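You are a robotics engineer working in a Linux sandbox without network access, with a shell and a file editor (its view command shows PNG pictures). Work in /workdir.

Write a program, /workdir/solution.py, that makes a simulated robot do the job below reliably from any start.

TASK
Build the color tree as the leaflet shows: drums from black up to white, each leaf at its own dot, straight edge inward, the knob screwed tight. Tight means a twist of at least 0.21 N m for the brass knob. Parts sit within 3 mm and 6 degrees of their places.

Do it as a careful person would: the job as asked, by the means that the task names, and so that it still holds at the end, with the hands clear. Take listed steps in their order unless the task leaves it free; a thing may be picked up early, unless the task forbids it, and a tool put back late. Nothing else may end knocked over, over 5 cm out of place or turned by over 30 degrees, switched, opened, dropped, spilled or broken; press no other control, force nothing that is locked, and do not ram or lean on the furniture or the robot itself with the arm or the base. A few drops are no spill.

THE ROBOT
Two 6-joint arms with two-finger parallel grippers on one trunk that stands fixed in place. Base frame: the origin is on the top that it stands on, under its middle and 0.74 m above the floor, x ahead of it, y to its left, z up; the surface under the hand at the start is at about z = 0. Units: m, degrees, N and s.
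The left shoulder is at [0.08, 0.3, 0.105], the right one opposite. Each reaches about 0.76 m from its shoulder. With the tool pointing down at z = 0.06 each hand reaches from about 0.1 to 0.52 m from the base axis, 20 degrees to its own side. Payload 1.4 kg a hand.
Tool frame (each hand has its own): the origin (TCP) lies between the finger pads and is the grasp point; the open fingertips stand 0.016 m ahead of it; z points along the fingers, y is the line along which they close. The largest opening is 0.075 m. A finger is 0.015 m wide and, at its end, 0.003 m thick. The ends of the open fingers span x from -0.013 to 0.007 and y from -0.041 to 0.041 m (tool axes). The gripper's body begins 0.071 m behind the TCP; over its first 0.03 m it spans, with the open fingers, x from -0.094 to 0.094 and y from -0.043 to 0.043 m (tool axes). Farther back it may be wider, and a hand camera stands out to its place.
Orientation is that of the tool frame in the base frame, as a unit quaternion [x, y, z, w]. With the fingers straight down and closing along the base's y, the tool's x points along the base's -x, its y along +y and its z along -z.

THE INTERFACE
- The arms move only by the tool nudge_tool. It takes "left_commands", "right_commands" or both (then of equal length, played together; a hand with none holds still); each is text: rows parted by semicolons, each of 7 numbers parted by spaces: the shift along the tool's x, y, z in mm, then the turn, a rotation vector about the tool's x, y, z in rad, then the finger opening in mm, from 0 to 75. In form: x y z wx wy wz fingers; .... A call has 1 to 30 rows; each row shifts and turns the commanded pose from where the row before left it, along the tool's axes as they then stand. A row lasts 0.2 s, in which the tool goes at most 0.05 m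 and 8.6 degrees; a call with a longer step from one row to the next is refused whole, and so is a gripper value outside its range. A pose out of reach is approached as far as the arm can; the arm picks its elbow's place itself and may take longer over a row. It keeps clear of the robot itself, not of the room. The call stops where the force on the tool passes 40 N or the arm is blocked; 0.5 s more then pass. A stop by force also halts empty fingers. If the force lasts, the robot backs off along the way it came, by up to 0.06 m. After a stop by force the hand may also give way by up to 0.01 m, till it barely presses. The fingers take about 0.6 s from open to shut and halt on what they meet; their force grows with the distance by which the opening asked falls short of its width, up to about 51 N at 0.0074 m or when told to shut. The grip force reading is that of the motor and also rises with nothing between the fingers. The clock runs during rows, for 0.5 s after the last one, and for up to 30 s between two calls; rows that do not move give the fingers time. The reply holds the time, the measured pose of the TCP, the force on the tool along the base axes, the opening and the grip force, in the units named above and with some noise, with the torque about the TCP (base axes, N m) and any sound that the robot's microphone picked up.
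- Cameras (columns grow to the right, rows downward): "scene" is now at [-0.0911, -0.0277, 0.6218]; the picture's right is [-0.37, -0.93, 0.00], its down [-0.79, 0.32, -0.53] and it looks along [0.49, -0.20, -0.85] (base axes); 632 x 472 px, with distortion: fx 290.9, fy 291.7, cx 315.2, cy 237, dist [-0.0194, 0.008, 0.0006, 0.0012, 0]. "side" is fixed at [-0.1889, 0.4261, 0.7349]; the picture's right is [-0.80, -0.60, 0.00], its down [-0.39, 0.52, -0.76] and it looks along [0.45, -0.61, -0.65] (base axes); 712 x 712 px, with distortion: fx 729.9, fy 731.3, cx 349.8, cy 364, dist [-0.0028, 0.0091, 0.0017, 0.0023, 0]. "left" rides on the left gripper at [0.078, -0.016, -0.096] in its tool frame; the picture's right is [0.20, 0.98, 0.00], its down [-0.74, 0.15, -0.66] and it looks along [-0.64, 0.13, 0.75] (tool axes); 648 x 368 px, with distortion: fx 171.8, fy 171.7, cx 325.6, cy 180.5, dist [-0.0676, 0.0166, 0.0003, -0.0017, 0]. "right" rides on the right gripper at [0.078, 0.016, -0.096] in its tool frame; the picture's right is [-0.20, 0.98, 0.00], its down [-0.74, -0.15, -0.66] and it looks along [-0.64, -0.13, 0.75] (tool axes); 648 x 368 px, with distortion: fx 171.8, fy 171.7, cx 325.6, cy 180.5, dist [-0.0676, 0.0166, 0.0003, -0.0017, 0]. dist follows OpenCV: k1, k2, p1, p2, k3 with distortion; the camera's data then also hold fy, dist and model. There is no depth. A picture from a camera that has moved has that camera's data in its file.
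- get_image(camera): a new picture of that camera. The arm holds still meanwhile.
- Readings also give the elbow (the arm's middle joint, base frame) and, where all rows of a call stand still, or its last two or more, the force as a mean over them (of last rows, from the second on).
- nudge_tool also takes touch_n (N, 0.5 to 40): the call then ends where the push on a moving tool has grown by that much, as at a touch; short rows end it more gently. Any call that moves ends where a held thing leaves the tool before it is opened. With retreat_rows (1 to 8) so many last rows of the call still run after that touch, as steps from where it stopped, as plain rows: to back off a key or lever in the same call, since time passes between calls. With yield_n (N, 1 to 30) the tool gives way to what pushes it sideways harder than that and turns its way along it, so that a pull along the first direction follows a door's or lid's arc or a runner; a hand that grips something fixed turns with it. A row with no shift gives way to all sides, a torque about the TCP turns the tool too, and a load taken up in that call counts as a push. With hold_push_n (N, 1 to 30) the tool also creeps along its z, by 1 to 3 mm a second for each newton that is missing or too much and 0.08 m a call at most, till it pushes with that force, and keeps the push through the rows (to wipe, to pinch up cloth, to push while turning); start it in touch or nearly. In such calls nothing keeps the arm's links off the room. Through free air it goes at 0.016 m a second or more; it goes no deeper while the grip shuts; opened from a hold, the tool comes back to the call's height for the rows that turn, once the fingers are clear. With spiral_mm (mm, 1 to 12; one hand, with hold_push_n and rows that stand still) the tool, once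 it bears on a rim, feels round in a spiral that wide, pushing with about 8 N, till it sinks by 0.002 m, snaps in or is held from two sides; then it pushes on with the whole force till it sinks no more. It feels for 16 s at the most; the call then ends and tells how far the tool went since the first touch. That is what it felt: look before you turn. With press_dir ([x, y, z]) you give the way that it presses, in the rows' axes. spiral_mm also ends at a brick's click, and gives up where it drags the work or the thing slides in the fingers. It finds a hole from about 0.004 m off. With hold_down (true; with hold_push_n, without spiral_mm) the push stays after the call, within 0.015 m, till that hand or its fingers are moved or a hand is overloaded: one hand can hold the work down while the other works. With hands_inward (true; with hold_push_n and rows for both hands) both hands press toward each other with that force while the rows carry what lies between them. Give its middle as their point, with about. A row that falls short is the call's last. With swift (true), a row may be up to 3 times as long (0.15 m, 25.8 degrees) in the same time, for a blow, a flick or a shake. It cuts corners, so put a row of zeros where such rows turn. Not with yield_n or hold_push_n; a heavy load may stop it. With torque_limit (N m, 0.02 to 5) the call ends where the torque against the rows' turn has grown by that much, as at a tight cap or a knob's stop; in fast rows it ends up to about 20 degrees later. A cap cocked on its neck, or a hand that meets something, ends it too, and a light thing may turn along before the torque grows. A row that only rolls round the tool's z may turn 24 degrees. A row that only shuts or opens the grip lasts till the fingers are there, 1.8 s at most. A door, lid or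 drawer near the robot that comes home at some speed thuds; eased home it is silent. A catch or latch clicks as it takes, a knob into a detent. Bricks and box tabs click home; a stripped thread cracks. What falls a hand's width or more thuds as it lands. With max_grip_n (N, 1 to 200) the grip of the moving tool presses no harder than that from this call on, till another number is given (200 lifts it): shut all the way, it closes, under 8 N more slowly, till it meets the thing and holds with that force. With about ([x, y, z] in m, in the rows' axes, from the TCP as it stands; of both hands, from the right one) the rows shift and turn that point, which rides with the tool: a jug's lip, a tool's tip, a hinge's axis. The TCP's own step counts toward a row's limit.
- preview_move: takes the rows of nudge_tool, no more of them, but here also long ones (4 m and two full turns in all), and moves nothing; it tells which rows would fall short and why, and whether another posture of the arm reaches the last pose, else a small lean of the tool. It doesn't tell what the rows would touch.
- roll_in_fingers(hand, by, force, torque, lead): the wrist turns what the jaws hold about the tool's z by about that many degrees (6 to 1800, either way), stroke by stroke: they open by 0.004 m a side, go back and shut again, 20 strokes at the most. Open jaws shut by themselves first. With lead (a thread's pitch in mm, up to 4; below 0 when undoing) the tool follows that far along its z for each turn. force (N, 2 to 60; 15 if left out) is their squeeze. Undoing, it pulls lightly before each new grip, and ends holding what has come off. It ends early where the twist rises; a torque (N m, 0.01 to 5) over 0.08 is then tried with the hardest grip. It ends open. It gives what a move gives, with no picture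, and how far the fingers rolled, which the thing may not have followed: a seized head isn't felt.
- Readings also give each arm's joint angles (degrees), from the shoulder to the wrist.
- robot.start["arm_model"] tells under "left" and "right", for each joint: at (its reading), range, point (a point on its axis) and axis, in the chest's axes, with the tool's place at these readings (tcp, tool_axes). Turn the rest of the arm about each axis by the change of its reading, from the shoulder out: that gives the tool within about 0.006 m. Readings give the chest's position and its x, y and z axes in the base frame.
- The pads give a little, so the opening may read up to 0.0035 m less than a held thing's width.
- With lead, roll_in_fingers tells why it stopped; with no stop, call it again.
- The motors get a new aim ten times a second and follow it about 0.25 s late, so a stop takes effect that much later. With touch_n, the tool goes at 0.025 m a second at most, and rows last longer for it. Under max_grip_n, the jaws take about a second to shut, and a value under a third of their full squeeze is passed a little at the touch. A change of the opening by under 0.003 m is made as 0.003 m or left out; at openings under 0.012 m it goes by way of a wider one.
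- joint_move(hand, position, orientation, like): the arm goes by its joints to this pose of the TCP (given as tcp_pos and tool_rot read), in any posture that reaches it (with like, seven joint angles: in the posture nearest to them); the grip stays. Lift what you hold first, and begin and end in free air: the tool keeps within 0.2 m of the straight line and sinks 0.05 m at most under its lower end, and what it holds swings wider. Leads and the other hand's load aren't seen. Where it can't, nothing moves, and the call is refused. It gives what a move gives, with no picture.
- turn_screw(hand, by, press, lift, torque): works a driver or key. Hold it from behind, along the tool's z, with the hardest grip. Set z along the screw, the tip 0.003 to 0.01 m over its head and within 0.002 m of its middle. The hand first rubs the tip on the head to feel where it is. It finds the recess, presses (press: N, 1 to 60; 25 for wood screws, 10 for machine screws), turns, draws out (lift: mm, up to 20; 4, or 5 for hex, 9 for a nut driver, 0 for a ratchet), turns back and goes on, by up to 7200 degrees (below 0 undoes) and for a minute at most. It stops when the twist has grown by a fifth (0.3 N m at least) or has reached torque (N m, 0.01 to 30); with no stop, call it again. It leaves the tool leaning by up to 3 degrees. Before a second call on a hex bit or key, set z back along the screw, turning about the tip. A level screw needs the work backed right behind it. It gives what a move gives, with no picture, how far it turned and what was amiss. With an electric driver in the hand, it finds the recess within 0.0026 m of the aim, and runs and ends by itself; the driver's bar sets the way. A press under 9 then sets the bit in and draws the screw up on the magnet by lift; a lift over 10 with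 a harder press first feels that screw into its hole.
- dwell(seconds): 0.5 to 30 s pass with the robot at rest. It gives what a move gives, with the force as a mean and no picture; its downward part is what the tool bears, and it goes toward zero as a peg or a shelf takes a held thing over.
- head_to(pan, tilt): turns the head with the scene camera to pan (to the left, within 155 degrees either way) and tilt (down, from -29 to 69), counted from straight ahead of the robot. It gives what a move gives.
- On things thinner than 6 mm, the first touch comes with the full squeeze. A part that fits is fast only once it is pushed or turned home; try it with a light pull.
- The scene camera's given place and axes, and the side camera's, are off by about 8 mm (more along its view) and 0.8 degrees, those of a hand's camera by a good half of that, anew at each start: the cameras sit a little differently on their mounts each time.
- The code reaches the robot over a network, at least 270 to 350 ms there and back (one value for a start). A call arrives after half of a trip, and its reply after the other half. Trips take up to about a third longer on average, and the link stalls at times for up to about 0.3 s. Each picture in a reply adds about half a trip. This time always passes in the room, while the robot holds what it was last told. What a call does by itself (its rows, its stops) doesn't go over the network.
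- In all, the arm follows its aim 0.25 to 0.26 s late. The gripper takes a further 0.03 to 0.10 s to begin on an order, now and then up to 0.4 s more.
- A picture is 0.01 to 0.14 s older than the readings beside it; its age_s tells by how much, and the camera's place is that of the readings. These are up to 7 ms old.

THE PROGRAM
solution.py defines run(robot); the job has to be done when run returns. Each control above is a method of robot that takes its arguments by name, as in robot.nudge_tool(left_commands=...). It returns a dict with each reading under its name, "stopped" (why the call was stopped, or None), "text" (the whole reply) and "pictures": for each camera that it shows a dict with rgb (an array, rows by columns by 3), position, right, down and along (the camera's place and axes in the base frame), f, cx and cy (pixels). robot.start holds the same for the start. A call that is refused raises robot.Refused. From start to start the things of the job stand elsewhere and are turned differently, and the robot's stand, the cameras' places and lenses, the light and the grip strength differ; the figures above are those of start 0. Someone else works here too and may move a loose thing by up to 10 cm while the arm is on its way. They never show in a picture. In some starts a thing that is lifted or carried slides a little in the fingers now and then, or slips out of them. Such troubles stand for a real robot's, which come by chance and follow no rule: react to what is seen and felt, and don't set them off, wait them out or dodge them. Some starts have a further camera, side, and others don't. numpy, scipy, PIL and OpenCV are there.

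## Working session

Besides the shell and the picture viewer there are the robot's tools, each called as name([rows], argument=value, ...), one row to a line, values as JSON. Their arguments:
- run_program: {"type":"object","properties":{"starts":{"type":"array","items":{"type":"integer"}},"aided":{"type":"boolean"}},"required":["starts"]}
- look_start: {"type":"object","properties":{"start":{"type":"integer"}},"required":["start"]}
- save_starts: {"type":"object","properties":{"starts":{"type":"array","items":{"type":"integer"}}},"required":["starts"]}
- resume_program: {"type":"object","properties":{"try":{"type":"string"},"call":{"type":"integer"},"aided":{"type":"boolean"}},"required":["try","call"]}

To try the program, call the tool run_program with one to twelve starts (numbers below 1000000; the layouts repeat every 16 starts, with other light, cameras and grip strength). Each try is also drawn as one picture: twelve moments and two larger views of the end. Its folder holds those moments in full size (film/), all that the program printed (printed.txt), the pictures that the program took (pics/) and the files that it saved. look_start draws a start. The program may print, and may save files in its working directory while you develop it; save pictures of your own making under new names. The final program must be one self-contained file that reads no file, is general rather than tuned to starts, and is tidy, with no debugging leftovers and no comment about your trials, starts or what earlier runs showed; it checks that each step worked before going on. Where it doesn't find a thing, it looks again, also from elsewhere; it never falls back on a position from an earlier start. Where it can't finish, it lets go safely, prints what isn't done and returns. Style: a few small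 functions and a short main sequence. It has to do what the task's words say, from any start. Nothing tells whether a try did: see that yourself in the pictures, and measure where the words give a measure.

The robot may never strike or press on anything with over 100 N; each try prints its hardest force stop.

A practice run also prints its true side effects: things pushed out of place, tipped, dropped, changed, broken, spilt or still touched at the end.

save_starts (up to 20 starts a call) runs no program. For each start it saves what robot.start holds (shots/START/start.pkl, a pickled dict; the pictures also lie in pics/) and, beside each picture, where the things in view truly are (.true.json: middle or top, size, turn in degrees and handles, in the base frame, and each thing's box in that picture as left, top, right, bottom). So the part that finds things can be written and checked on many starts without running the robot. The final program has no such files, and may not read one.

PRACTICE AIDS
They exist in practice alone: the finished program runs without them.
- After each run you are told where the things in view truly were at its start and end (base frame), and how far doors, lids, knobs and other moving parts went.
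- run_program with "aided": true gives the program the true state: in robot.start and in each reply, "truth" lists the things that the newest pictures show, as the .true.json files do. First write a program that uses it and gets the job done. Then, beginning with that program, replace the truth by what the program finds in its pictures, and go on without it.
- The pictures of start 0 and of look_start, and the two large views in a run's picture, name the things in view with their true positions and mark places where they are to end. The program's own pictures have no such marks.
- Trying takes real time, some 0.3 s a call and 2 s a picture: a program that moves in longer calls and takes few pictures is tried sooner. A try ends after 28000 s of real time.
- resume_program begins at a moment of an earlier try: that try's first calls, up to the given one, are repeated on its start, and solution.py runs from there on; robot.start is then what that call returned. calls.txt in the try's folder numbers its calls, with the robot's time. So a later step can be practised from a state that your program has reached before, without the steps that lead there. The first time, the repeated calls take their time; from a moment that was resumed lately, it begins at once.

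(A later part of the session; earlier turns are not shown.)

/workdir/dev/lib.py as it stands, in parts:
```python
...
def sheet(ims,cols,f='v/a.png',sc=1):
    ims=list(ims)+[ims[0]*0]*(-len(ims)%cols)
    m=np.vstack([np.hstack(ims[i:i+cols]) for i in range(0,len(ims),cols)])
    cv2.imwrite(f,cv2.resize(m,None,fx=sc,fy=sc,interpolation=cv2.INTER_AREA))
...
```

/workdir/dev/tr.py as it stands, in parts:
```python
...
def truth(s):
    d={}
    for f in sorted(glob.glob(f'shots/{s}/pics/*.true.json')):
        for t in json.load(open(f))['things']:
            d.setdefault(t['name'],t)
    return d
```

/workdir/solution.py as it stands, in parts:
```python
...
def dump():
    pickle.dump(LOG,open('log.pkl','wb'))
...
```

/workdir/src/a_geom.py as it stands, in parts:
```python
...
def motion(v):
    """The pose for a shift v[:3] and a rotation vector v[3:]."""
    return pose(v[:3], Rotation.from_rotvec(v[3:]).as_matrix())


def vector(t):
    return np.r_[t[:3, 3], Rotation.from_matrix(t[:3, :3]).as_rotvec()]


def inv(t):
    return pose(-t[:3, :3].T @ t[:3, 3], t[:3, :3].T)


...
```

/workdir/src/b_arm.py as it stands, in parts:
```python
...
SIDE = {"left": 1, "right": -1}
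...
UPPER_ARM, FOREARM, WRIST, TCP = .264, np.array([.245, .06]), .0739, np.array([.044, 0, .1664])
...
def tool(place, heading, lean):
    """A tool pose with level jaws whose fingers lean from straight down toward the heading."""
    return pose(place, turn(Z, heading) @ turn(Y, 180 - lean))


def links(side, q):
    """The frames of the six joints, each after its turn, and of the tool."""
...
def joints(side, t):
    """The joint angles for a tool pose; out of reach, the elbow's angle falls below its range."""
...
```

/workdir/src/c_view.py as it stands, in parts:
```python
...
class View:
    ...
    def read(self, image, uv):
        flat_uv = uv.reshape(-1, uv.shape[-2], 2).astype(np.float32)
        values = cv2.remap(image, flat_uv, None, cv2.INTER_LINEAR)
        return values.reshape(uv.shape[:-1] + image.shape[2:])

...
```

```bash
cd /workdir; cat src/a_geom.py src/b_arm.py src/c_view.py src/d_kit.py; cat dev/lib.py dev/base.py
```

```text
"""Builds the colour tree: drums, leaves, top disc and brass knob."""
import cv2
import numpy as np
from scipy.spatial.transform import Rotation

# ---------------------------------------------------------------- geometry

X, Y, Z = np.eye(3)


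def pose(place=(0, 0, 0), turn=np.eye(3)):
    out = np.eye(4)
    out[:3, :3], out[:3, 3] = turn, place
    return out


def turn(axis, degrees):
    return Rotation.from_rotvec(np.radians(degrees) * axis).as_matrix()


def flat(x, y, yaw=0.0, z=0.0):
    return pose((x, y, z), turn(Z, yaw))


def motion(v):
    """The pose for a shift v[:3] and a rotation vector v[3:]."""
    return pose(v[:3], Rotation.from_rotvec(v[3:]).as_matrix())


def vector(t):
    return np.r_[t[:3, 3], Rotation.from_matrix(t[:3, :3]).as_rotvec()]


def inv(t):
    return pose(-t[:3, :3].T @ t[:3, 3], t[:3, :3].T)


def apply(t, points):
    return np.asarray(points) @ t[:3, :3].T + t[:3, 3]


def bearing(v):
    return np.degrees(np.arctan2(v[1], v[0]))


def wrap(degrees):
    return (degrees + 180) % 360 - 180


def unit(v):
    return v / (np.linalg.norm(v, axis=-1, keepdims=True) + 1e-12)


def spread(mm, degrees):
    """A pose covariance from standard deviations along and about the three axes."""
    return np.diag(np.r_[np.ones(3) * mm / 1000, np.radians(np.ones(3) * degrees)] ** 2) + 1e-14 * np.eye(6)


def adjoint(t):
    """Carries a small motion from the frame t into the frame that t is given in."""
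    out = np.kron(np.eye(2), t[:3, :3])
    out[:3, 3:] = np.cross(t[:3, 3], t[:3, :3].T).T
    return out


def box(frame, low, high):
    low, high = np.array(low, float), np.array(high, float)
    return frame @ pose((low + high) / 2), np.abs(high - low) / 2


def shadowed(eye, points, boxes):
    """Which points are hidden from the eye by one of the boxes."""
    hidden = np.zeros(len(points), bool)
    for frame, half in boxes:
        back = inv(frame)
        start = apply(back, points)
        ray = apply(back, eye) - start + 1e-12
        a, b = (-half - start) / ray, (half - start) / ray
        enter, leave = np.minimum(a, b).max(1), np.maximum(a, b).min(1)
        hidden |= (enter < 1) & (leave > np.maximum(enter, 0) + 1e-3)
    return hidden


# ---------------------------------------------------------------- the arms' kinematics

SIDE = {"left": 1, "right": -1}
OTHER = {"left": "right", "right": "left"}
LIMITS = np.array([[-148, 173], [-88, 118], [2, 175], [-88, 88], [2, 178], [-118, 118]], float)
UPPER_ARM, FOREARM, WRIST, TCP = .264, np.array([.245, .06]), .0739, np.array([.044, 0, .1664])


def arm_base(side):
    return np.array([.06, .3 * SIDE[side], .105])


def tool(place, heading, lean):
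    """A tool pose with level jaws whose fingers lean from straight down toward the heading."""
    return pose(place, turn(Z, heading) @ turn(Y, 180 - lean))


def links(side, q):
    """The frames of the six joints, each after its turn, and of the tool."""
    s = SIDE[side]
    steps = [pose(arm_base(side), turn(Z, -s * q[0])), pose(.02 * X, turn(Y, q[1])),
             pose(UPPER_ARM * Z, turn(Y, q[2])), pose((-FOREARM[1], 0, FOREARM[0]), turn(Y, q[3])),
             pose(WRIST * Z, turn(X, s * (90 - q[4]))), pose(turn=turn(Z, -s * q[5])), pose(TCP)]
    frames = [steps[0]]
    for step in steps[1:]:
        frames.append(frames[-1] @ step)
    return frames


def joints(side, t):
    """The joint angles for a tool pose; out of reach, the elbow's angle falls below its range."""
    s, x, z = SIDE[side], t[:3, 0], t[:3, 2]
    wrist = apply(t, -TCP) - arm_base(side)
    out = unit(wrist * [1, 1, 0])
    across = np.cross(Z, out)
    pitch = np.arctan2(z @ out, z[2]) % (2 * np.pi)
    reach = np.array([wrist @ out - .02, wrist[2]]) - WRIST * np.array([np.sin(pitch), np.cos(pitch)])
    fore = np.linalg.norm(FOREARM)
    cosine = (reach @ reach - UPPER_ARM ** 2 - fore ** 2) / (2 * UPPER_ARM * fore)
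    bend = np.arccos(np.clip(cosine, -1, 1))
    shoulder = np.arctan2(*reach) - np.arctan2(fore * np.sin(bend), UPPER_ARM + fore * np.cos(bend))
    elbow = bend + np.arctan2(FOREARM[1], FOREARM[0])
    hinge = out * np.cos(pitch) - Z * np.sin(pitch)
    roll = np.arctan2(x @ np.cross(z, hinge), x @ hinge)
    return np.degrees([-s * np.arctan2(out[1], out[0]), shoulder, elbow if cosine < .97 else 1 - cosine,
                       pitch - shoulder - elbow, np.pi / 2 + s * np.arcsin(z @ across), -s * roll])


def slack(side, t):
    """Degrees left to the nearest joint limit at a tool pose."""
    q = joints(side, t)
    return np.minimum(q - LIMITS[:, 0], LIMITS[:, 1] - q).min()


# ---------------------------------------------------------------- fitting outlines to pictures

def tone(rgb):
    """Brightness and two colour axes on a log scale, so that steps hardly depend on the light."""
    return np.log(np.asarray(rgb, np.float32) + 20) @ np.float32([[.33, 1, .5], [.33, -1, .5], [.33, 0, -1]])


def edge(points, along, outward, step=(0, 0, 0), weight=1.0):
    """Outline samples: place, tangent, outward direction, expected step in tone inward, weight."""
    out = np.zeros((len(points), 13))
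    out[:, :3], out[:, 3:6], out[:, 6:9] = points, unit(np.array(along, float)), outward
    out[:, 9:12], out[:, 12] = unit(np.array(step, float)), weight
    return out


def line(a, b, outward, count, **more):
    share = (np.arange(count)[:, None] + .5) / count
    return edge(a + share * np.subtract(b, a), np.subtract(b, a), outward, **more)


def ring(centre, radius, count, **more):
    angle = (np.arange(count) + .5) * 2 * np.pi / count
    outward = np.stack([np.cos(angle), np.sin(angle), 0 * angle], 1)
    return edge(centre + radius * outward, np.cross(Z, outward), outward, **more)


class Fit:
    """A thing's pose in the camera frame, what the picture alone tells of it, and how well it matched."""

    def __init__(self, seen, information, match, count):
        self.seen, self.information, self.match, self.count = seen, information, match, count


class View:
    def __init__(self, picture):
        self.rgb = cv2.GaussianBlur(picture["rgb"].astype(np.float32), (0, 0), .6)
        self.focal = np.array([picture["f"], picture.get("fy", picture["f"])])
        self.centre = np.array([picture["cx"], picture["cy"]])
        self.dist = np.array(picture.get("dist", np.zeros(5)), float)
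        axes = np.array([picture["right"], picture["down"], picture["along"]], float).T
        self.given = pose(picture["position"], Rotation.from_matrix(axes).as_matrix())
        self.pose = self.given
        self.free = np.zeros(self.rgb.shape[:2], np.float32)
        self.free[2:-2, 2:-2] = 1

    def pixels(self, points):
        """Where points of the camera frame show; those far outside the view land off the picture."""
        xy = points[..., :2] / np.maximum(points[..., 2:], 1e-3)
        x, y = np.moveaxis(np.clip(xy, -4, 4), -1, 0)
        k1, k2, p1, p2, k3 = self.dist
        r = x * x + y * y
        gain = 1 + r * (k1 + r * (k2 + r * k3))
        u = x * gain + 2 * p1 * x * y + p2 * (r + 2 * x * x)
        v = y * gain + p1 * (r + 2 * y * y) + 2 * p2 * x * y
        return np.stack([u, v], -1) * self.focal + self.centre

    def read(self, image, uv):
        flat_uv = uv.reshape(-1, uv.shape[-2], 2).astype(np.float32)
        values = cv2.remap(image, flat_uv, None, cv2.INTER_LINEAR)
        return values.reshape(uv.shape[:-1] + image.shape[2:])

    def colours(self, points):
        """The colours at points of the base frame, and whether each is in sight."""
        uv = self.pixels(apply(inv(self.pose), points))
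        return self.read(self.rgb, uv), self.read(self.free, uv) > .99

    def cover(self, points, margin):
        """Leaves out the part of the picture that a convex body covers (points in the camera frame)."""
        hull = cv2.convexHull(self.pixels(points).round().astype(np.int32))
        cv2.fillConvexPoly(self.free, hull, 0)
        cv2.polylines(self.free, [hull], True, 0, 2 * margin + 1)

    def lay(self, outline, seen):
        """An outline's pixels, outward normals, and the pixels' change with a small motion of the thing."""
        points = outline[:, :3]
        uv = self.pixels(apply(seen, points))
        slope = np.stack([self.pixels(apply(seen, points + 1e-5 * a)) - uv for a in (X, Y, Z)], 2) / 1e-5
        along = unit(np.einsum("nij,nj->ni", slope, outline[:, 3:6]))
        normal = along[:, ::-1] * [1, -1]
        normal *= np.sign(np.einsum("ni,nij,nj->n", normal, slope, outline[:, 6:9]) + 1e-9)[:, None]
        return uv, normal, np.concatenate([slope, np.cross(points[:, None], slope)], 2)

    def edge_maps(self, outline, uv, normal, reach, blur):
        """For each sample, how much the places around it look like its edge."""
        smooth = cv2.GaussianBlur(tone(self.rgb), (0, 0), blur)
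        grid = np.stack(np.meshgrid(*[np.arange(-reach, reach + 1)] * 2), -1).reshape(-1, 2)
        at = uv[:, None] + grid
        gx, gy = (self.read(cv2.Sobel(smooth, -1, *d) * (blur + .6) / 3.2, at) for d in ((1, 0), (0, 1)))
        nx, ny = normal.astype(np.float32).T[:, :, None, None]
        across, along = -(gx * nx + gy * ny), np.linalg.norm(gx * ny - gy * nx, axis=2)
        size = np.linalg.norm(across, axis=2)
        signed = np.einsum("npc,nc->np", across, outline[:, 9:12].astype(np.float32))
        score = np.where(outline[:, 9:12].any(1)[:, None], signed, size) - along
        return np.maximum(score / (size + along + .1), -.2) * (self.read(self.free, at) > .5)

    def search(self, outline, seen, doubt, keep):
        """The likeliest few poses within the doubt, by a random search that narrows."""
        uv, normal, slope = self.lay(outline, seen)
        root = np.linalg.cholesky(doubt)
        moves = (slope @ root).astype(np.float32)
        wide = np.percentile(np.linalg.norm(moves, axis=2), 90)
        reach = int(np.clip(3 * wide, 3, 45))
        maps = self.edge_maps(outline, uv, normal, reach, np.clip(wide / 8, .6, 1.3))
        rows = np.arange(len(outline))[:, None]
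        chance = np.random.default_rng(0)
        tries = chance.normal(size=(int(np.clip(150 * wide ** 2, 1000, 12000)), 6)) * 1.2
        for narrow in (2.5, 1.5, 1, .6, 0):
            shift = np.clip(np.rint(moves @ tries.T.astype(np.float32)), -reach, reach).astype(int) + reach
            score = maps[rows, shift[:, 1] * (2 * reach + 1) + shift[:, 0]].sum(0) - .5 * (tries ** 2).sum(1)
            order = np.argsort(-score)[:400]
            best = []
            while len(order) and len(best) < keep + 8 * narrow:
                best.append(tries[order[0]])
                apart = np.abs(shift[:, :, order] - shift[:, :, order[:1]]).sum(1).mean(0)
                order = order[apart > 1.5]
            jitter = chance.normal(size=(80, len(best), 6)) * chance.uniform(.3, 2, (80, len(best), 1))
            tries = np.vstack([best, (best + jitter * min(narrow / wide, .5)).reshape(-1, 6)])
        return [seen @ motion(root @ b) for b in best]

    def nearest_edges(self, outline, uv, normal, reach):
        """How far along its normal each sample's edge lies, and how clear that edge is."""
        offsets = np.arange(-reach - 1.5, reach + 1.51, .5)
        at = uv[:, None] + normal[:, None] * offsets[:, None]
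        profile = self.read(self.rgb, at)
        size = np.linalg.norm(profile[:, :-2] - profile[:, 2:], axis=2)
        tones = tone(profile)
        step = tones[:, :-4] - tones[:, 4:]
        signed = np.einsum("npc,nc->np", step, outline[:, 9:12])
        clear = np.where(outline[:, 9:12].any(1)[:, None], signed, np.linalg.norm(step, axis=2))
        before, here, after = size[:, :-2], size[:, 1:-1], size[:, 2:]
        clear = np.maximum(clear, 0) * (here > before) * (here >= after) * (self.read(self.free, at)[:, 2:-2] > .5)
        clear = clear ** 2 / (clear ** 2 + .05 ** 2) * (1 + .3 * np.minimum(clear, 1)) / 1.3
        pick = np.arange(len(uv)), (clear * np.exp(-.5 * (offsets[2:-2] / reach) ** 2)).argmax(1)
        finer = .25 * (before - after)[pick] / np.minimum((before - 2 * here + after)[pick], -1e-6)
        return offsets[2:-2][pick[1]] + np.clip(finer, -.3, .3), clear[pick]

    def refine(self, shape, seen, expected, doubt):
        firm = np.linalg.inv(doubt)
        for reach in (3, 2.5, 2, 1.5, 1.5, 1.5):
            outline = shape(seen)
            uv, normal, slope = self.lay(outline, seen)
            gap, clear = self.nearest_edges(outline, uv, normal, reach)
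            rows = np.einsum("ni,nij->nj", normal, slope)
            off, change = vector(inv(expected) @ seen), np.zeros(6)
            for _ in range(3):
                agree = clear / (1 + ((gap - rows @ change) / (.35 * reach)) ** 2) ** 2
                weight = agree * outline[:, 12] / .5 ** 2
                information = rows.T @ (rows * weight[:, None])
                change = np.linalg.solve(information + firm, rows.T @ (weight * gap) - firm @ off)
            seen = seen @ motion(change)
        count = (self.read(self.free, uv) > .5).sum()
        fit = Fit(seen, information, agree.sum() / max(count, 1), count)
        fit.pull = firm @ (off + change)
        fit.score = agree.sum() - .5 * (off + change) @ fit.pull
        fit.uv, fit.agree = uv, agree  #DBG
        return fit

    def fit(self, outline_from, where, doubt, boxes=(), keep=4):
        """Fits a thing that should be at a pose of the base frame; the boxes may hide parts of it."""
        def shape(seen):
            outline = outline_from(inv(seen)[:3, 3])
            return outline[~shadowed(self.pose[:3, 3], apply(where, outline[:, :3]), boxes)]

        expected = inv(self.pose) @ where
        outline = shape(expected)
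        if len(outline) < 8 or (self.read(self.free, self.lay(outline, expected)[0]) > .5).sum() < 8:
            return Fit(expected, np.zeros((6, 6)), 0, 0)
        fits = [self.refine(shape, seen, expected, doubt) for seen in self.search(outline, expected, doubt, keep)]
        return max(fits, key=lambda fit: fit.score)


# ---------------------------------------------------------------- the kit's shapes

FOOT_RADIUS, FOOT_TOP, ROD_TOP, ROD_RADIUS = .098, .024, .173, .004
DOT_CIRCLE, DOT_RADIUS, SLOT_IN, SLOT_OUT = .0805, .008, .025, .064
WOOD = (200, 165, 115)
HUES = {"yellow": (232, 205, 85), "green": (65, 145, 75), "teal": (60, 155, 150), "blue": (50, 85, 165),
        "purple": (110, 60, 130), "pink": (215, 135, 160), "red": (190, 55, 50), "orange": (220, 135, 65)}
DARKER = (-1, 0, 0)


def foot_outline(eye):
    parts = []
    for index, hue in enumerate(HUES.values()):
        out, side, _ = turn(Z, 45 * index).T
        parts.append(ring(out * DOT_CIRCLE + Z * FOOT_TOP, DOT_RADIUS, 14, step=tone(hue) - tone(WOOD)))
        for sign in (1, -1):
            at = Z * FOOT_TOP + sign * side * .003
            parts.append(line(at + out * (SLOT_IN + .003), at + out * (SLOT_OUT - .003), sign * side, 4,
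                              step=DARKER, weight=.05))
    return np.vstack(parts)


def finger_points(opening, sign):
    """The corners of a finger in the tool frame."""
    corners = np.array([[4, 0, 16], [-4, 0, 16], [4, 3, 16], [-4, 3, 16], [5, 23, -54], [5, 25, -62],
                        [5, -1, -62], [-66, 0, -62], [-66, 25, -62]]) / 1000
    return (corners + Y * opening / 2) * [1, sign, 1]


PALM = np.array([[x, y, z] for x in (.012, -.09) for y in (-.05, .05) for z in (-.058, -.09)])


import sys,glob,pickle,json
sys.path.insert(0,'/workdir/dev')
for _f in sorted(glob.glob('/workdir/src/[a-y]_*.py')): exec(compile(open(_f).read(),_f,'exec'))
np.set_printoptions(precision=2,suppress=True,linewidth=200)
from tr import truth
def draw(view,fits,size=(175,125),sc=4,txt=''):
    v=cv2.resize(view.rgb[...,::-1].clip(0,255).astype(np.uint8),None,fx=sc,fy=sc,interpolation=cv2.INTER_CUBIC)
    m=cv2.resize(view.free,None,fx=sc,fy=sc)<.5;v[m]=v[m]*.7+[60,0,0]
    fits=[f for f in fits if hasattr(f,'uv')]
    for f in fits:
        for u,w in zip(f.uv,f.agree): cv2.circle(v,tuple(((u+.5)*sc-.5).round().astype(int).clip(-9999,9999)),1,(0,255,0) if w>.35 else (0,0,255),-1)
    c=np.clip(np.median(fits[0].uv,0),0,view.rgb.shape[1::-1])*sc if fits else np.array(v.shape[1::-1])/2
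    v=cv2.getRectSubPix(v,(size[0]*sc,size[1]*sc),tuple(map(float,c.round())))
    cv2.putText(v,txt,(4,14),0,.5,(0,255,255),1)
    return v
def sheet(ims,cols,f='v/a.png',sc=1):
    ims=list(ims)+[ims[0]*0]*(-len(ims)%cols)
    m=np.vstack([np.hstack(ims[i:i+cols]) for i in range(0,len(ims),cols)])
    cv2.imwrite(f,cv2.resize(m,None,fx=sc,fy=sc,interpolation=cv2.INTER_AREA))
def tcp_of(rd,h): return pose(rd[h+'_tcp_pos'],Rotation.from_quat(rd[h+'_tool_rot']).as_matrix())
import pickle, cv2
LOG=[]
def pose_of(r,h):
    return np.array(r[h+'_tcp_pos']),Rot.from_quat(r[h+'_tool_rot']).as_matrix()
class Arm:
    def __init__(s,robot,h):
        s.robot=robot;s.h=h
        s.p,s.R=pose_of(robot.start,h);s.g=75;s.r=robot.start
    def rows(s,p,R,step=.04,astep=8.):
        dv=Rot.from_matrix(s.R.T@R).as_rotvec()
        n=int(max(1,np.ceil(np.linalg.norm(p-s.p)/step),np.ceil(np.degrees(np.linalg.norm(dv))/astep)))
        out=[]
        for i in range(n):
            Ri=s.R@Rot.from_rotvec(dv*i/n).as_matrix()
            out.append([*(Ri.T@(p-s.p)/n*1000),*(dv/n),s.g])
        return out
    def send(s,rows,**k):
        t=';'.join(' '.join(f'{v:.5f}' for v in r) for r in rows)
        s.r=s.robot.nudge_tool(**{s.h+'_commands':t},**k)
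        return s.r
    def go(s,p,R=None,g=None,step=.04,astep=8.,show=True,**k):
        p=np.array(p,float);R=s.R if R is None else R
        if g is not None: s.g=g
        rows=s.rows(p,R,step,astep)
        for i in range(0,len(rows),30): r=s.send(rows[i:i+30],**k)
        s.p,s.R=p,R
        if show: s.show()
        return r
    def show(s,tag=''):
        r=s.r;pm,Rm=pose_of(r,s.h)
        print(tag,s.h,f"t={r['time_s']}",'cmd',s.p.round(4),'err',((pm-s.p)*1000).round(1),np.degrees(Rot.from_matrix(Rm@s.R.T).as_rotvec()).round(1),'F',r[s.h+'_contact_force'],'w',r[s.h+'_gripper_width'],r['stopped'],list(r.get('pictures',{})))
def snap(robot,cam,tag=''):
    r=robot.get_image(camera=cam)
    LOG.append((tag,cam,r))
    return r
def dump():
    pickle.dump(LOG,open('log.pkl','wb'))
np.set_printoptions(suppress=True,linewidth=200)
```

View /workdir/start0/pics/000_scene.png

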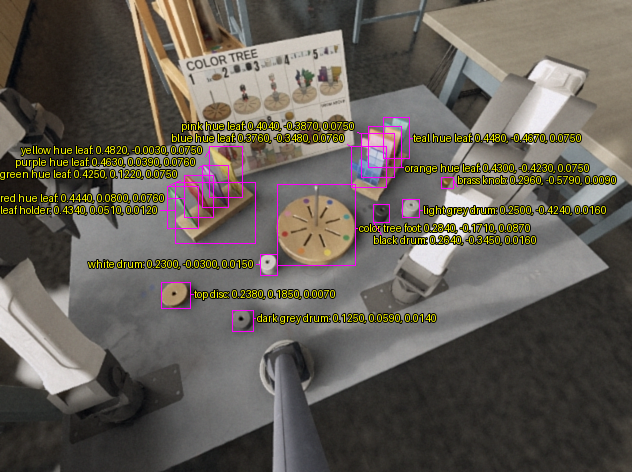

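View /workdir/start0/pics/000_side.png

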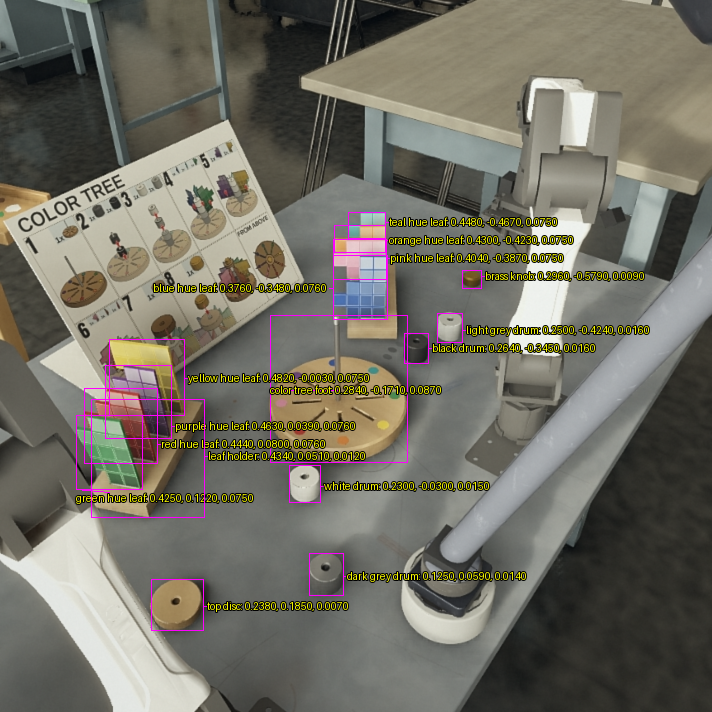

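```bash
cd /workdir; cat dev/tr.py; python3 -c "
import json
d=json.load(open('shots/0/pics/000_scene.true.json'))
print(json.dumps(d)[:3500])
"; ls shots/0/pics; cat dev/e4.py; cat dev/t5.py
```

```text
import json,glob,pickle
def truth(s):
    d={}
    for f in sorted(glob.glob(f'shots/{s}/pics/*.true.json')):
        for t in json.load(open(f))['things']:
            d.setdefault(t['name'],t)
    return d
{"time_s": 0.0, "things": [{"name": "color tree foot", "centre": [0.284, -0.171, 0.087], "size": [0.196, 0.196, 0.173], "yaw": 177.0, "tilt": 0, "foot_top_z": [0.0, 0.173], "box": [277, 184, 355, 265]}, {"name": "black drum", "centre": [0.264, -0.345, 0.016], "size": [0.038, 0.038, 0.031], "yaw": 128.0, "tilt": 0, "foot_top_z": [0.0, 0.031], "box": [373, 204, 389, 222]}, {"name": "dark grey drum", "centre": [0.125, 0.059, 0.014], "size": [0.038, 0.038, 0.028], "yaw": 165.0, "tilt": 0, "foot_top_z": [0.0, 0.028], "box": [232, 310, 253, 331]}, {"name": "light grey drum", "centre": [0.25, -0.424, 0.016], "size": [0.038, 0.038, 0.032], "yaw": 37.0, "tilt": 0, "foot_top_z": [0.0, 0.032], "box": [402, 199, 419, 217]}, {"name": "white drum", "centre": [0.23, -0.03, 0.015], "size": [0.038, 0.038, 0.029], "yaw": 175.0, "tilt": 0, "foot_top_z": [0.0, 0.029], "box": [260, 254, 277, 275]}, {"name": "green hue leaf", "centre": [0.425, 0.122, 0.075], "size": [0.084, 0.004, 0.132], "yaw": 24.0, "tilt": 1, "foot_top_z": [0.008, 0.142], "box": [167, 186, 198, 228]}, {"name": "red hue leaf", "centre": [0.444, 0.08, 0.076], "size": [0.084, 0.004, 0.132], "yaw": 24.0, "tilt": 0, "foot_top_z": [0.01, 0.142], "box": [184, 175, 213, 217]}, {"name": "purple hue leaf", "centre": [0.463, 0.039, 0.076], "size": [0.084, 0.004, 0.132], "yaw": 24.0, "tilt": 0, "foot_top_z": [0.01, 0.142], "box":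 [202, 165, 228, 207]}, {"name": "yellow hue leaf", "centre": [0.482, -0.003, 0.075], "size": [0.084, 0.004, 0.132], "yaw": 24.0, "tilt": 1, "foot_top_z": [0.008, 0.142], "box": [209, 146, 242, 197]}, {"name": "blue hue leaf", "centre": [0.376, -0.348, 0.076], "size": [0.084, 0.004, 0.132], "yaw": 35.0, "tilt": 0, "foot_top_z": [0.01, 0.142], "box": [351, 146, 386, 187]}, {"name": "pink hue leaf", "centre": [0.404, -0.387, 0.075], "size": [0.084, 0.004, 0.132], "yaw": 34.0, "tilt": 1, "foot_top_z": [0.008, 0.142], "box": [361, 133, 394, 177]}, {"name": "orange hue leaf", "centre": [0.43, -0.423, 0.075], "size": [0.084, 0.004, 0.132], "yaw": 35.0, "tilt": 1, "foot_top_z": [0.008, 0.142], "box": [368, 126, 401, 167]}, {"name": "teal hue leaf", "centre": [0.448, -0.467, 0.075], "size": [0.063, 0.004, 0.132], "yaw": 35.0, "tilt": 1, "foot_top_z": [0.009, 0.142], "box": [383, 117, 409, 158]}, {"name": "top disc", "centre": [0.238, 0.185, 0.007], "size": [0.056, 0.056, 0.014], "yaw": -54.0, "tilt": 0, "foot_top_z": [0.0, 0.014], "box": [161, 282, 190, 308]}, {"name": "brass knob", "centre": [0.296, -0.579, 0.009], "size": [0.032, 0.032, 0.018], "yaw": 91.0, "tilt": 0, "foot_top_z": [0.0, 0.018], "box": [441, 177, 453, 188]}, {"name": "leaf holder", "centre": [0.434, 0.051, 0.012], "size": [0.19, 0.08, 0.024], "yaw": -66.0, "tilt": 0, "foot_top_z": [0.0, 0.024], "box": [175, 182, 255, 243]}]}
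000_left.json
000_left.png
000_left.true.json
000_right.json
000_right.png
000_right.true.json
000_scene.json
000_scene.png
000_scene.true.json
000_side.json
000_side.png
000_side.true.json
def run(robot):
    L,R=Arm(robot,'left'),Arm(robot,'right')
    T={t['name']:t for t in robot.start['truth']}
    f=np.array(T['color tree foot']['centre']);f[2]=0
    rng=np.random.default_rng(1)
    L.go(L.p+[-.03,0,.1],tool(0,30),show=False);R.go(R.p+[-.03,0,.1],tool(-20,30),show=False)
    L.go([.25,.35,.25],tool(0,35),show=False);R.go([.25,-.35,.25],tool(0,35),show=False)
    for A in (R,L):
        s=SIDE[A.h]
        A.go([.25,.3*s,.2],tool(0,20),show=False)
        for g in (75,50,25,0):
            A.go(A.p,g=g,show=False);A.go(A.p,show=False);r=snap(robot,A.h,'finger');r['read']=A.r
        A.go([.25,.3*s,.25],tool(0,35),show=False)
        az=np.degrees(np.arctan2(f[1]-.3*s,f[0]-.06))
        n=0
        while n<22:
            y=az+rng.uniform(-50,50);a=rng.uniform(10,45)
            p=f+Rz(y+rng.uniform(-25,25))@[-rng.uniform(.04,.12),0,rng.uniform(.2,.25)]
            if margin(A.h,p,tool(y,a))<4 or p[2]-.078*np.sin(np.radians(a))+.096*np.cos(np.radians(a))<.2: continue
            c=p+tool(y,a)@[.078,0,-.096]
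            v=tool(y,a).T@(f+[0,0,.024]-c)
            if np.degrees(np.arctan2(-v[0],v[2]))<3: continue
            A.go(p,tool(y,a),show=False);A.go(p,show=False);r=snap(robot,A.h,'foot');r['read']=A.r;n+=1
        A.go([.25,.35*s,.25],tool(0,35),show=False)
    dump()
exec(open('/workdir/dev/lib.py').read())
from scipy.optimize import least_squares
res=pickle.load(open('v/cal.pkl','rb'))
def lever(h,q):
    fr=links(h,q);ax=[Z,Y,Y,Y,X,Z]
    pts=[(1,.8,(fr[1][:3,3]+fr[2][:3,3])/2),(2,1.,(fr[2][:3,3]+fr[3][:3,3])/2),(3,.4,fr[4][:3,3]),(5,.9,apply(fr[5],[0,0,.05]))]
    return np.array([sum(np.cross(p-fr[j][:3,3],-Z*9.8*m)@(fr[j][:3,:3]@ax[j]) for k,m,p in pts if k>=j) for j in range(6)])
D=[]
for (s,h),rows in res.items():
    M=np.mean([inv(tcp_of(r[0],h))@r[1] for r in rows],0);M=pose(M[:3,3],Rotation.from_matrix(M[:3,:3]).as_matrix())
    Q=[joints(h,r[1]@inv(M)) for r in rows]
    D.append((s,h,M,Q,[lever(h,q)*[0,1,1,1,-SIDE[h],0] for q in Q],rows))
print(np.mean(D[0][4],0),np.std(D[0][4],0))
def f(x,d,scale,top,raw=False):
    s,h,M,Q,Tq,rows=d;out=[]
    for q,tq,r in zip(Q,Tq,rows):
        T=links(h,q+x[:6]+tq*np.r_[0,x[15:19],0])[-1]@M@motion(np.r_[x[6:9]/1000,np.radians(x[9:12])])
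        F=r[2]@flat(x[12]/1000,x[13]/1000,x[14],top/1000)
        S=r[3]@pose(Z*FOOT_TOP);S[:3,3]*=scale;S=S@pose(-Z*FOOT_TOP)
        e=vector(inv(S)@inv(T)@F)
        out.append(np.r_[e[:3]*1000,np.degrees(e[3:])])
    if raw: return np.array(out)
    return np.r_[(np.array(out)/([.5]*3+[.15]*3)).ravel(),x[:6]/2,x[6:9]/3,x[9:12]/.3,x[12:14]/.3,x[14]/.3,x[15:19]/[.2,.3,1,1]]
for scale,top in ((1,0),(.99,0),(.98,0),(1.01,0),(1,2),(1,-2),(1,4)):
    c=0
    for d in D:
        r=least_squares(f,np.zeros(19),args=(d,scale,top));c+=r.cost
        if (scale,top)==(1,0): print(d[:2],'q',r.x[:6],'m',r.x[6:12],'F',r.x[12:15],'k',r.x[15:],'res',f(r.x,d,scale,top,True).std(0))
    print(scale,top,c)
```

```bash
cd /workdir; cat > /tmp/a.py <<'E'
exec(open('/workdir/dev/lib.py').read())
for s in range(16):
    t=truth(s)
    def f(n,yaw=False):
        if n not in t: return '   --     '
        c=t[n]['centre']
        return f"({c[0]:.2f},{c[1]:.2f}"+(f",{t[n]['yaw']:.0f})" if yaw else ')')
    print(s,'foot',f('color tree foot',1),'gr',f('green hue leaf',1),'ye',f('yellow hue leaf'),'bl',f('blue hue leaf',1),'te',f('teal hue leaf'),'|',*[f(n) for n in ('black drum','dark grey drum','light grey drum','white drum','top disc','brass knob')])
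E
python3 /tmp/a.py
```

```text
0 foot (0.28,-0.17,177) gr (0.42,0.12,24) ye (0.48,-0.00) bl (0.38,-0.35,35) te (0.45,-0.47) | (0.26,-0.34) (0.12,0.06) (0.25,-0.42) (0.23,-0.03) (0.24,0.18) (0.30,-0.58)
1 foot (0.36,0.02,168) gr (0.39,0.32,2) ye (0.39,0.18) bl (0.47,-0.14,-1) te (0.46,-0.28) | (0.23,-0.16) (0.23,0.19) (0.14,-0.22) (0.19,0.12) (0.26,0.31) (0.31,-0.17)
2 foot (0.40,-0.16,179) gr (0.40,0.14,8) ye (0.42,0.01) bl (0.38,-0.36,-2) te (0.36,-0.50) | (0.20,-0.16) (0.17,0.10) (0.24,-0.28) (0.20,-0.04) (0.18,0.21) (0.22,-0.42)
3 foot (0.28,-0.04,-70) gr (0.34,0.29,7) ye (0.35,0.15) bl (0.35,-0.26,30) te (0.41,-0.38) | (0.02,-0.14) (0.02,0.16) (0.10,-0.17) (0.10,0.00) (0.21,0.29) (0.15,-0.34)
4 foot (0.38,-0.04,-177) gr (0.48,0.26,-12) ye (0.45,0.12) bl (0.46,-0.23,-23) te (0.39,-0.35) | (0.20,-0.19) (0.27,0.14) (0.27,-0.23) (0.19,0.09) (0.26,0.34) (0.20,-0.33)
5 foot (0.41,-0.21,6) gr (0.45,0.11,-11) ye (0.42,-0.03) bl (0.40,-0.39,-7) te (0.37,-0.52) | (0.25,-0.42) (0.10,-0.04) (0.18,-0.45) (0.23,-0.18) (0.12,-0.18) (0.12,-0.47)
6 foot (0.41,-0.01,179) gr (0.45,0.34,-15) ye (0.42,0.21) bl (0.31,-0.21,8) te (0.32,-0.35) | (0.17,-0.13) (0.25,0.15) (0.19,-0.25) (0.17,0.11) (0.29,0.38) (0.14,-0.32)
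7 foot (0.29,-0.16,-176) gr (0.41,0.15,16) ye (0.45,0.02) bl (0.42,-0.35,14) te (0.45,-0.48) | (0.29,-0.41) (0.26,0.07) (0.28,-0.31) (0.18,-0.01) (0.22,0.20) (0.14,-0.48)
8 foot (0.25,-0.09,5) gr (0.50,0.23,-19) ye (0.45,0.10) bl (0.45,-0.30,-18) te (0.40,-0.42) | (0.23,-0.29) (0.13,0.12) (0.20,-0.42) (0.17,0.06) (0.19,0.32) (0.23,-0.48)
9 foot (0.36,-0.08,-97) gr (0.38,0.26,2) ye (0.38,0.12) bl (0.33,-0.32,19) te (0.36,-0.45) | (0.25,-0.24) (0.25,0.13) (0.17,-0.26) (0.15,-0.01) (0.17,0.16) (0.19,-0.46)
10 foot (0.24,-0.19,-89) gr (0.33,0.14,-11) ye (0.31,0.00) bl (0.40,-0.35,1) te (0.40,-0.49) | (0.19,-0.47) (0.18,0.07) (0.26,-0.53) (0.10,-0.02) (0.11,0.16) (0.39,-0.56)
11 foot (0.38,-0.00,93) gr (0.41,0.29,0) ye (0.41,0.15) bl (0.45,-0.18,12) te (0.47,-0.31) | (0.19,-0.06) (0.29,0.28) (0.32,-0.24) (0.22,0.19) (0.19,0.32) (0.35,-0.40)
12 foot (0.26,-0.19,114) gr (0.39,0.16,6) ye (0.40,0.02) bl (0.41,-0.39,-2) te (0.39,-0.53) | (0.22,-0.38) (0.17,-0.01) (0.12,-0.44) (0.26,-0.01) (0.13,0.16) (0.25,-0.59)
13 foot (0.18,-0.05,88) gr (0.45,0.12,4) ye (0.46,-0.01) bl (0.45,-0.19,18) te (0.48,-0.33) | (0.14,-0.20) (0.09,0.12) (0.31,-0.32) (0.29,0.14) (0.26,0.27) (0.18,-0.43)
14 foot (0.30,0.15,89) gr (0.40,0.45,6) ye (0.42,0.32) bl (0.39,-0.05,-13) te (0.34,-0.18) | (0.25,-0.04) (0.17,0.36) (0.19,-0.18) (0.24,0.38) (-0.00,0.46) (0.21,-0.25)
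15 foot (0.25,-0.18,-3) gr (0.34,0.11,-3) ye (0.33,-0.03) bl (0.30,-0.36,-15) te (0.25,-0.49) | (-0.05,-0.25) (0.11,0.05) (0.06,-0.46) (0.04,-0.14) (0.07,0.15) (-0.01,-0.42)
```

```bash
cd /workdir; cat dev/t3.py; cat > /tmp/a.py <<'E'
exec(open('/workdir/dev/lib.py').read())
ims=[]
for s in (1,4,9):
    L=pickle.load(open(f'runs/006_start{s}/log.pkl','rb'))
    for tag,cam,r in L:
        if tag=='finger' and cam=='right' and r['read'][cam+'_gripper_width']>.06 or tag=='finger' and cam=='left' and .02<r['read'][cam+'_gripper_width']<.03:
            p=r['pictures'][cam]
            ims.append(cv2.resize(p['rgb'][:220,150:500,::-1],None,fx=2,fy=2,interpolation=cv2.INTER_CUBIC))
sheet(ims,2)
print(r['read']['text'])
E
python3 /tmp/a.py
```

```text
exec(open('/workdir/dev/lib.py').read())
import time
res={};ims=[]
for s in (1,4,9):
  L=pickle.load(open(f'runs/006_start{s}/log.pkl','rb'))
  for t,c,r in L:
    if t!='foot': continue
    f=truth(s)['color tree foot'];F=flat(*f['centre'][:2],f['yaw'])
    v=View(r['pictures'][c]);M=inv(v.given)@tcp_of(r['read'],c)
    for p in (finger_points(0,1),finger_points(0,-1),PALM): v.cover(apply(M,p),6)
    A=adjoint(inv(F)@v.given@M)
    t0=time.time()
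    fit=v.fit(foot_outline,F,A@spread(7,2.5)@A.T,[box(F,(-.005,-.005,.024),(.005,.005,.175))])
    T=F@inv(fit.seen)
    d=vector(inv(v.given@M)@T@M)
    print(s,c,d[:3]*1000,np.degrees(d[3:]),'%.2f %d %.2fs'%(fit.match,fit.count,time.time()-t0)) if s==1 else 0
    res.setdefault((s,c),[]).append((r['read'],v.given,F,fit))
    ims.append(draw(v,[fit],txt=f'{s} {c} {fit.match:.2f}'))
pickle.dump({k:[(a,b,c,d.seen,d.information,d.match,d.count,d.pull) for a,b,c,d in v] for k,v in res.items()},open('v/cal.pkl','wb'))
sheet(ims[::11],4,sc=.55)
time_s: 193.2
left_tcp_pos: [0.3827, 0.0181, 0.2179]
left_tool_rot: [0.629, 0.689, -0.235, 0.272]
left_contact_force: [-1.1, 1.0, -1.4]
left_mean force: [-1.16, 0.47, -1.23]
left_moment: [-0.01, -0.03, 0.02]
left_gripper_width: 0.0
left_grip_force: 45.3
left_joint angles: [33.1, 16.6, 0.0, 69.5, 63.8, 59.1, -43.1]
left_elbow: [0.1401, 0.2482, 0.3581]
right_tcp_pos: [0.2495, -0.3509, 0.2515]
right_tool_rot: [0.003, 0.954, -0.002, 0.299]
right_contact_force: [0.1, -0.4, 1.0]
right_mean force: [0.19, 0.37, 0.24]
right_moment: [-0.01, 0.02, -0.03]
right_gripper_width: 0.0
right_grip_force: 45.0
right_joint angles: [-21.1, -29.5, 0.0, 99.4, 77.0, 78.4, -17.3]
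right_elbow: [-0.0432, -0.2599, 0.3347]
left joints allow a turn about the tool's z of: [70.0, -170.0]
chest position: [0.0, 0.0001, 0.1048]
chest axes: [[1.0, 0.0, 0.0], [0.0, 1.0, 0.0], [0.0, 0.0, 1.0]]
head pan, tilt: [-6.0, 61.8]
```

View /workdir/v/a.png

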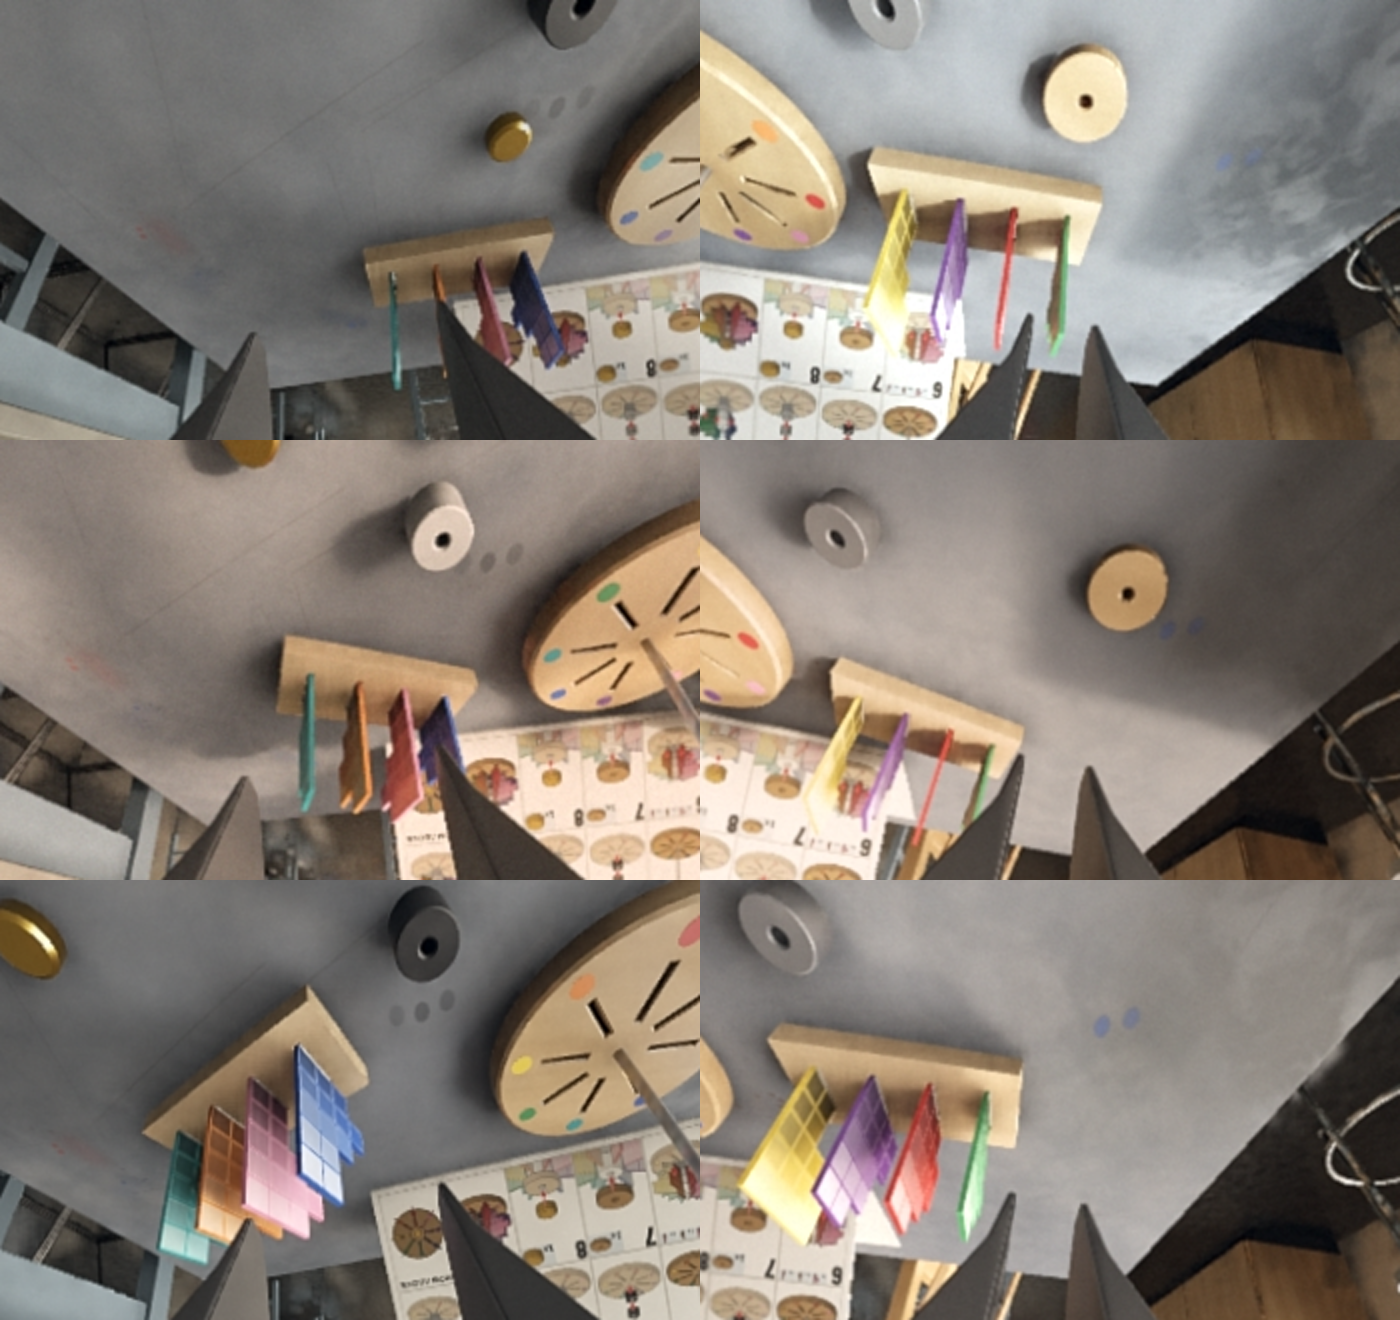

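```bash
cd /workdir
cat > dev/e5.py <<'E'
import pickle
class A:
    def __init__(s,robot,h,T):
        s.robot=robot;s.h=h;s.T=T;s.g=75
        s.r=robot.joint_move(hand=h,position=list(T[:3,3]),orientation=list(Rotation.from_matrix(T[:3,:3]).as_quat()))
    def run(s,Ts,**k):
        rows=[]
        for T in Ts:
            v=vector(inv(s.T)@T);n=int(max(1,np.ceil(np.linalg.norm(v[:3])/.04),np.ceil(np.linalg.norm(v[3:])/.14)))
            T0=s.T
            for i in range(1,n+1):
                Ti=T0@motion(v*i/n);w=vector(inv(s.T)@Ti);rows.append([*(w[:3]*1000),*w[3:],s.g]);s.T=Ti
        s.r=s.robot.nudge_tool(**{s.h+'_commands':';'.join(' '.join(f'{v:.6f}' for v in r) for r in rows)},**k)
        return s.r
def run(robot):
    log=[];rng=np.random.default_rng(0)
    for h in ('right','left'):
        sg=SIDE[h]
        a=A(robot,h,tool((.3,.3*sg,.25),0,40));print(a.r['text'][:300])
        def note(tag):
            log.append((tag,h,a.T.copy(),{k:v for k,v in a.r.items() if k!='pictures'}))
        note('init')
        for base in (tool((.3,.3*sg,.25),0,40),tool((.4,0,.25),-30*sg,50),tool((.22,.2*sg,.2),-30*sg,25)):
            a.run([base]);note('big')
            a.run([a.T]);note('still')
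            a.r=robot.dwell(seconds=3);note('dwell')
            q=joints(h,base)
            for i in range(8):
                q=q+.25;a.run([links(h,q)[-1]]);note('ramp')
            for i in range(10):
                q=q-.25;a.run([links(h,q)[-1]]);note('ramp')
            for i in range(6):
                q=joints(h,base)+rng.normal(size=6)*2;a.run([links(h,q)[-1]]);note('rand')
            for i in range(8):
                q=joints(h,base)+rng.normal(size=6)*2
                amp=[1.5,-1.5,1,-1,.6,-.6,.3,-.3,0] if i%2 else [1.5,1.5,-1,-1,.6,.6,-.3,-.3,0]
                a.run([links(h,q+k)[-1] for k in amp]);note('dither%d'%(i%2))
        a.run([tool((.3,.35*sg,.25),0,40)])
    pickle.dump(log,open('log.pkl','wb'))
E
cat src/a_geom.py src/b_arm.py dev/e5.py > solution.py
```

```text
(no output)
```

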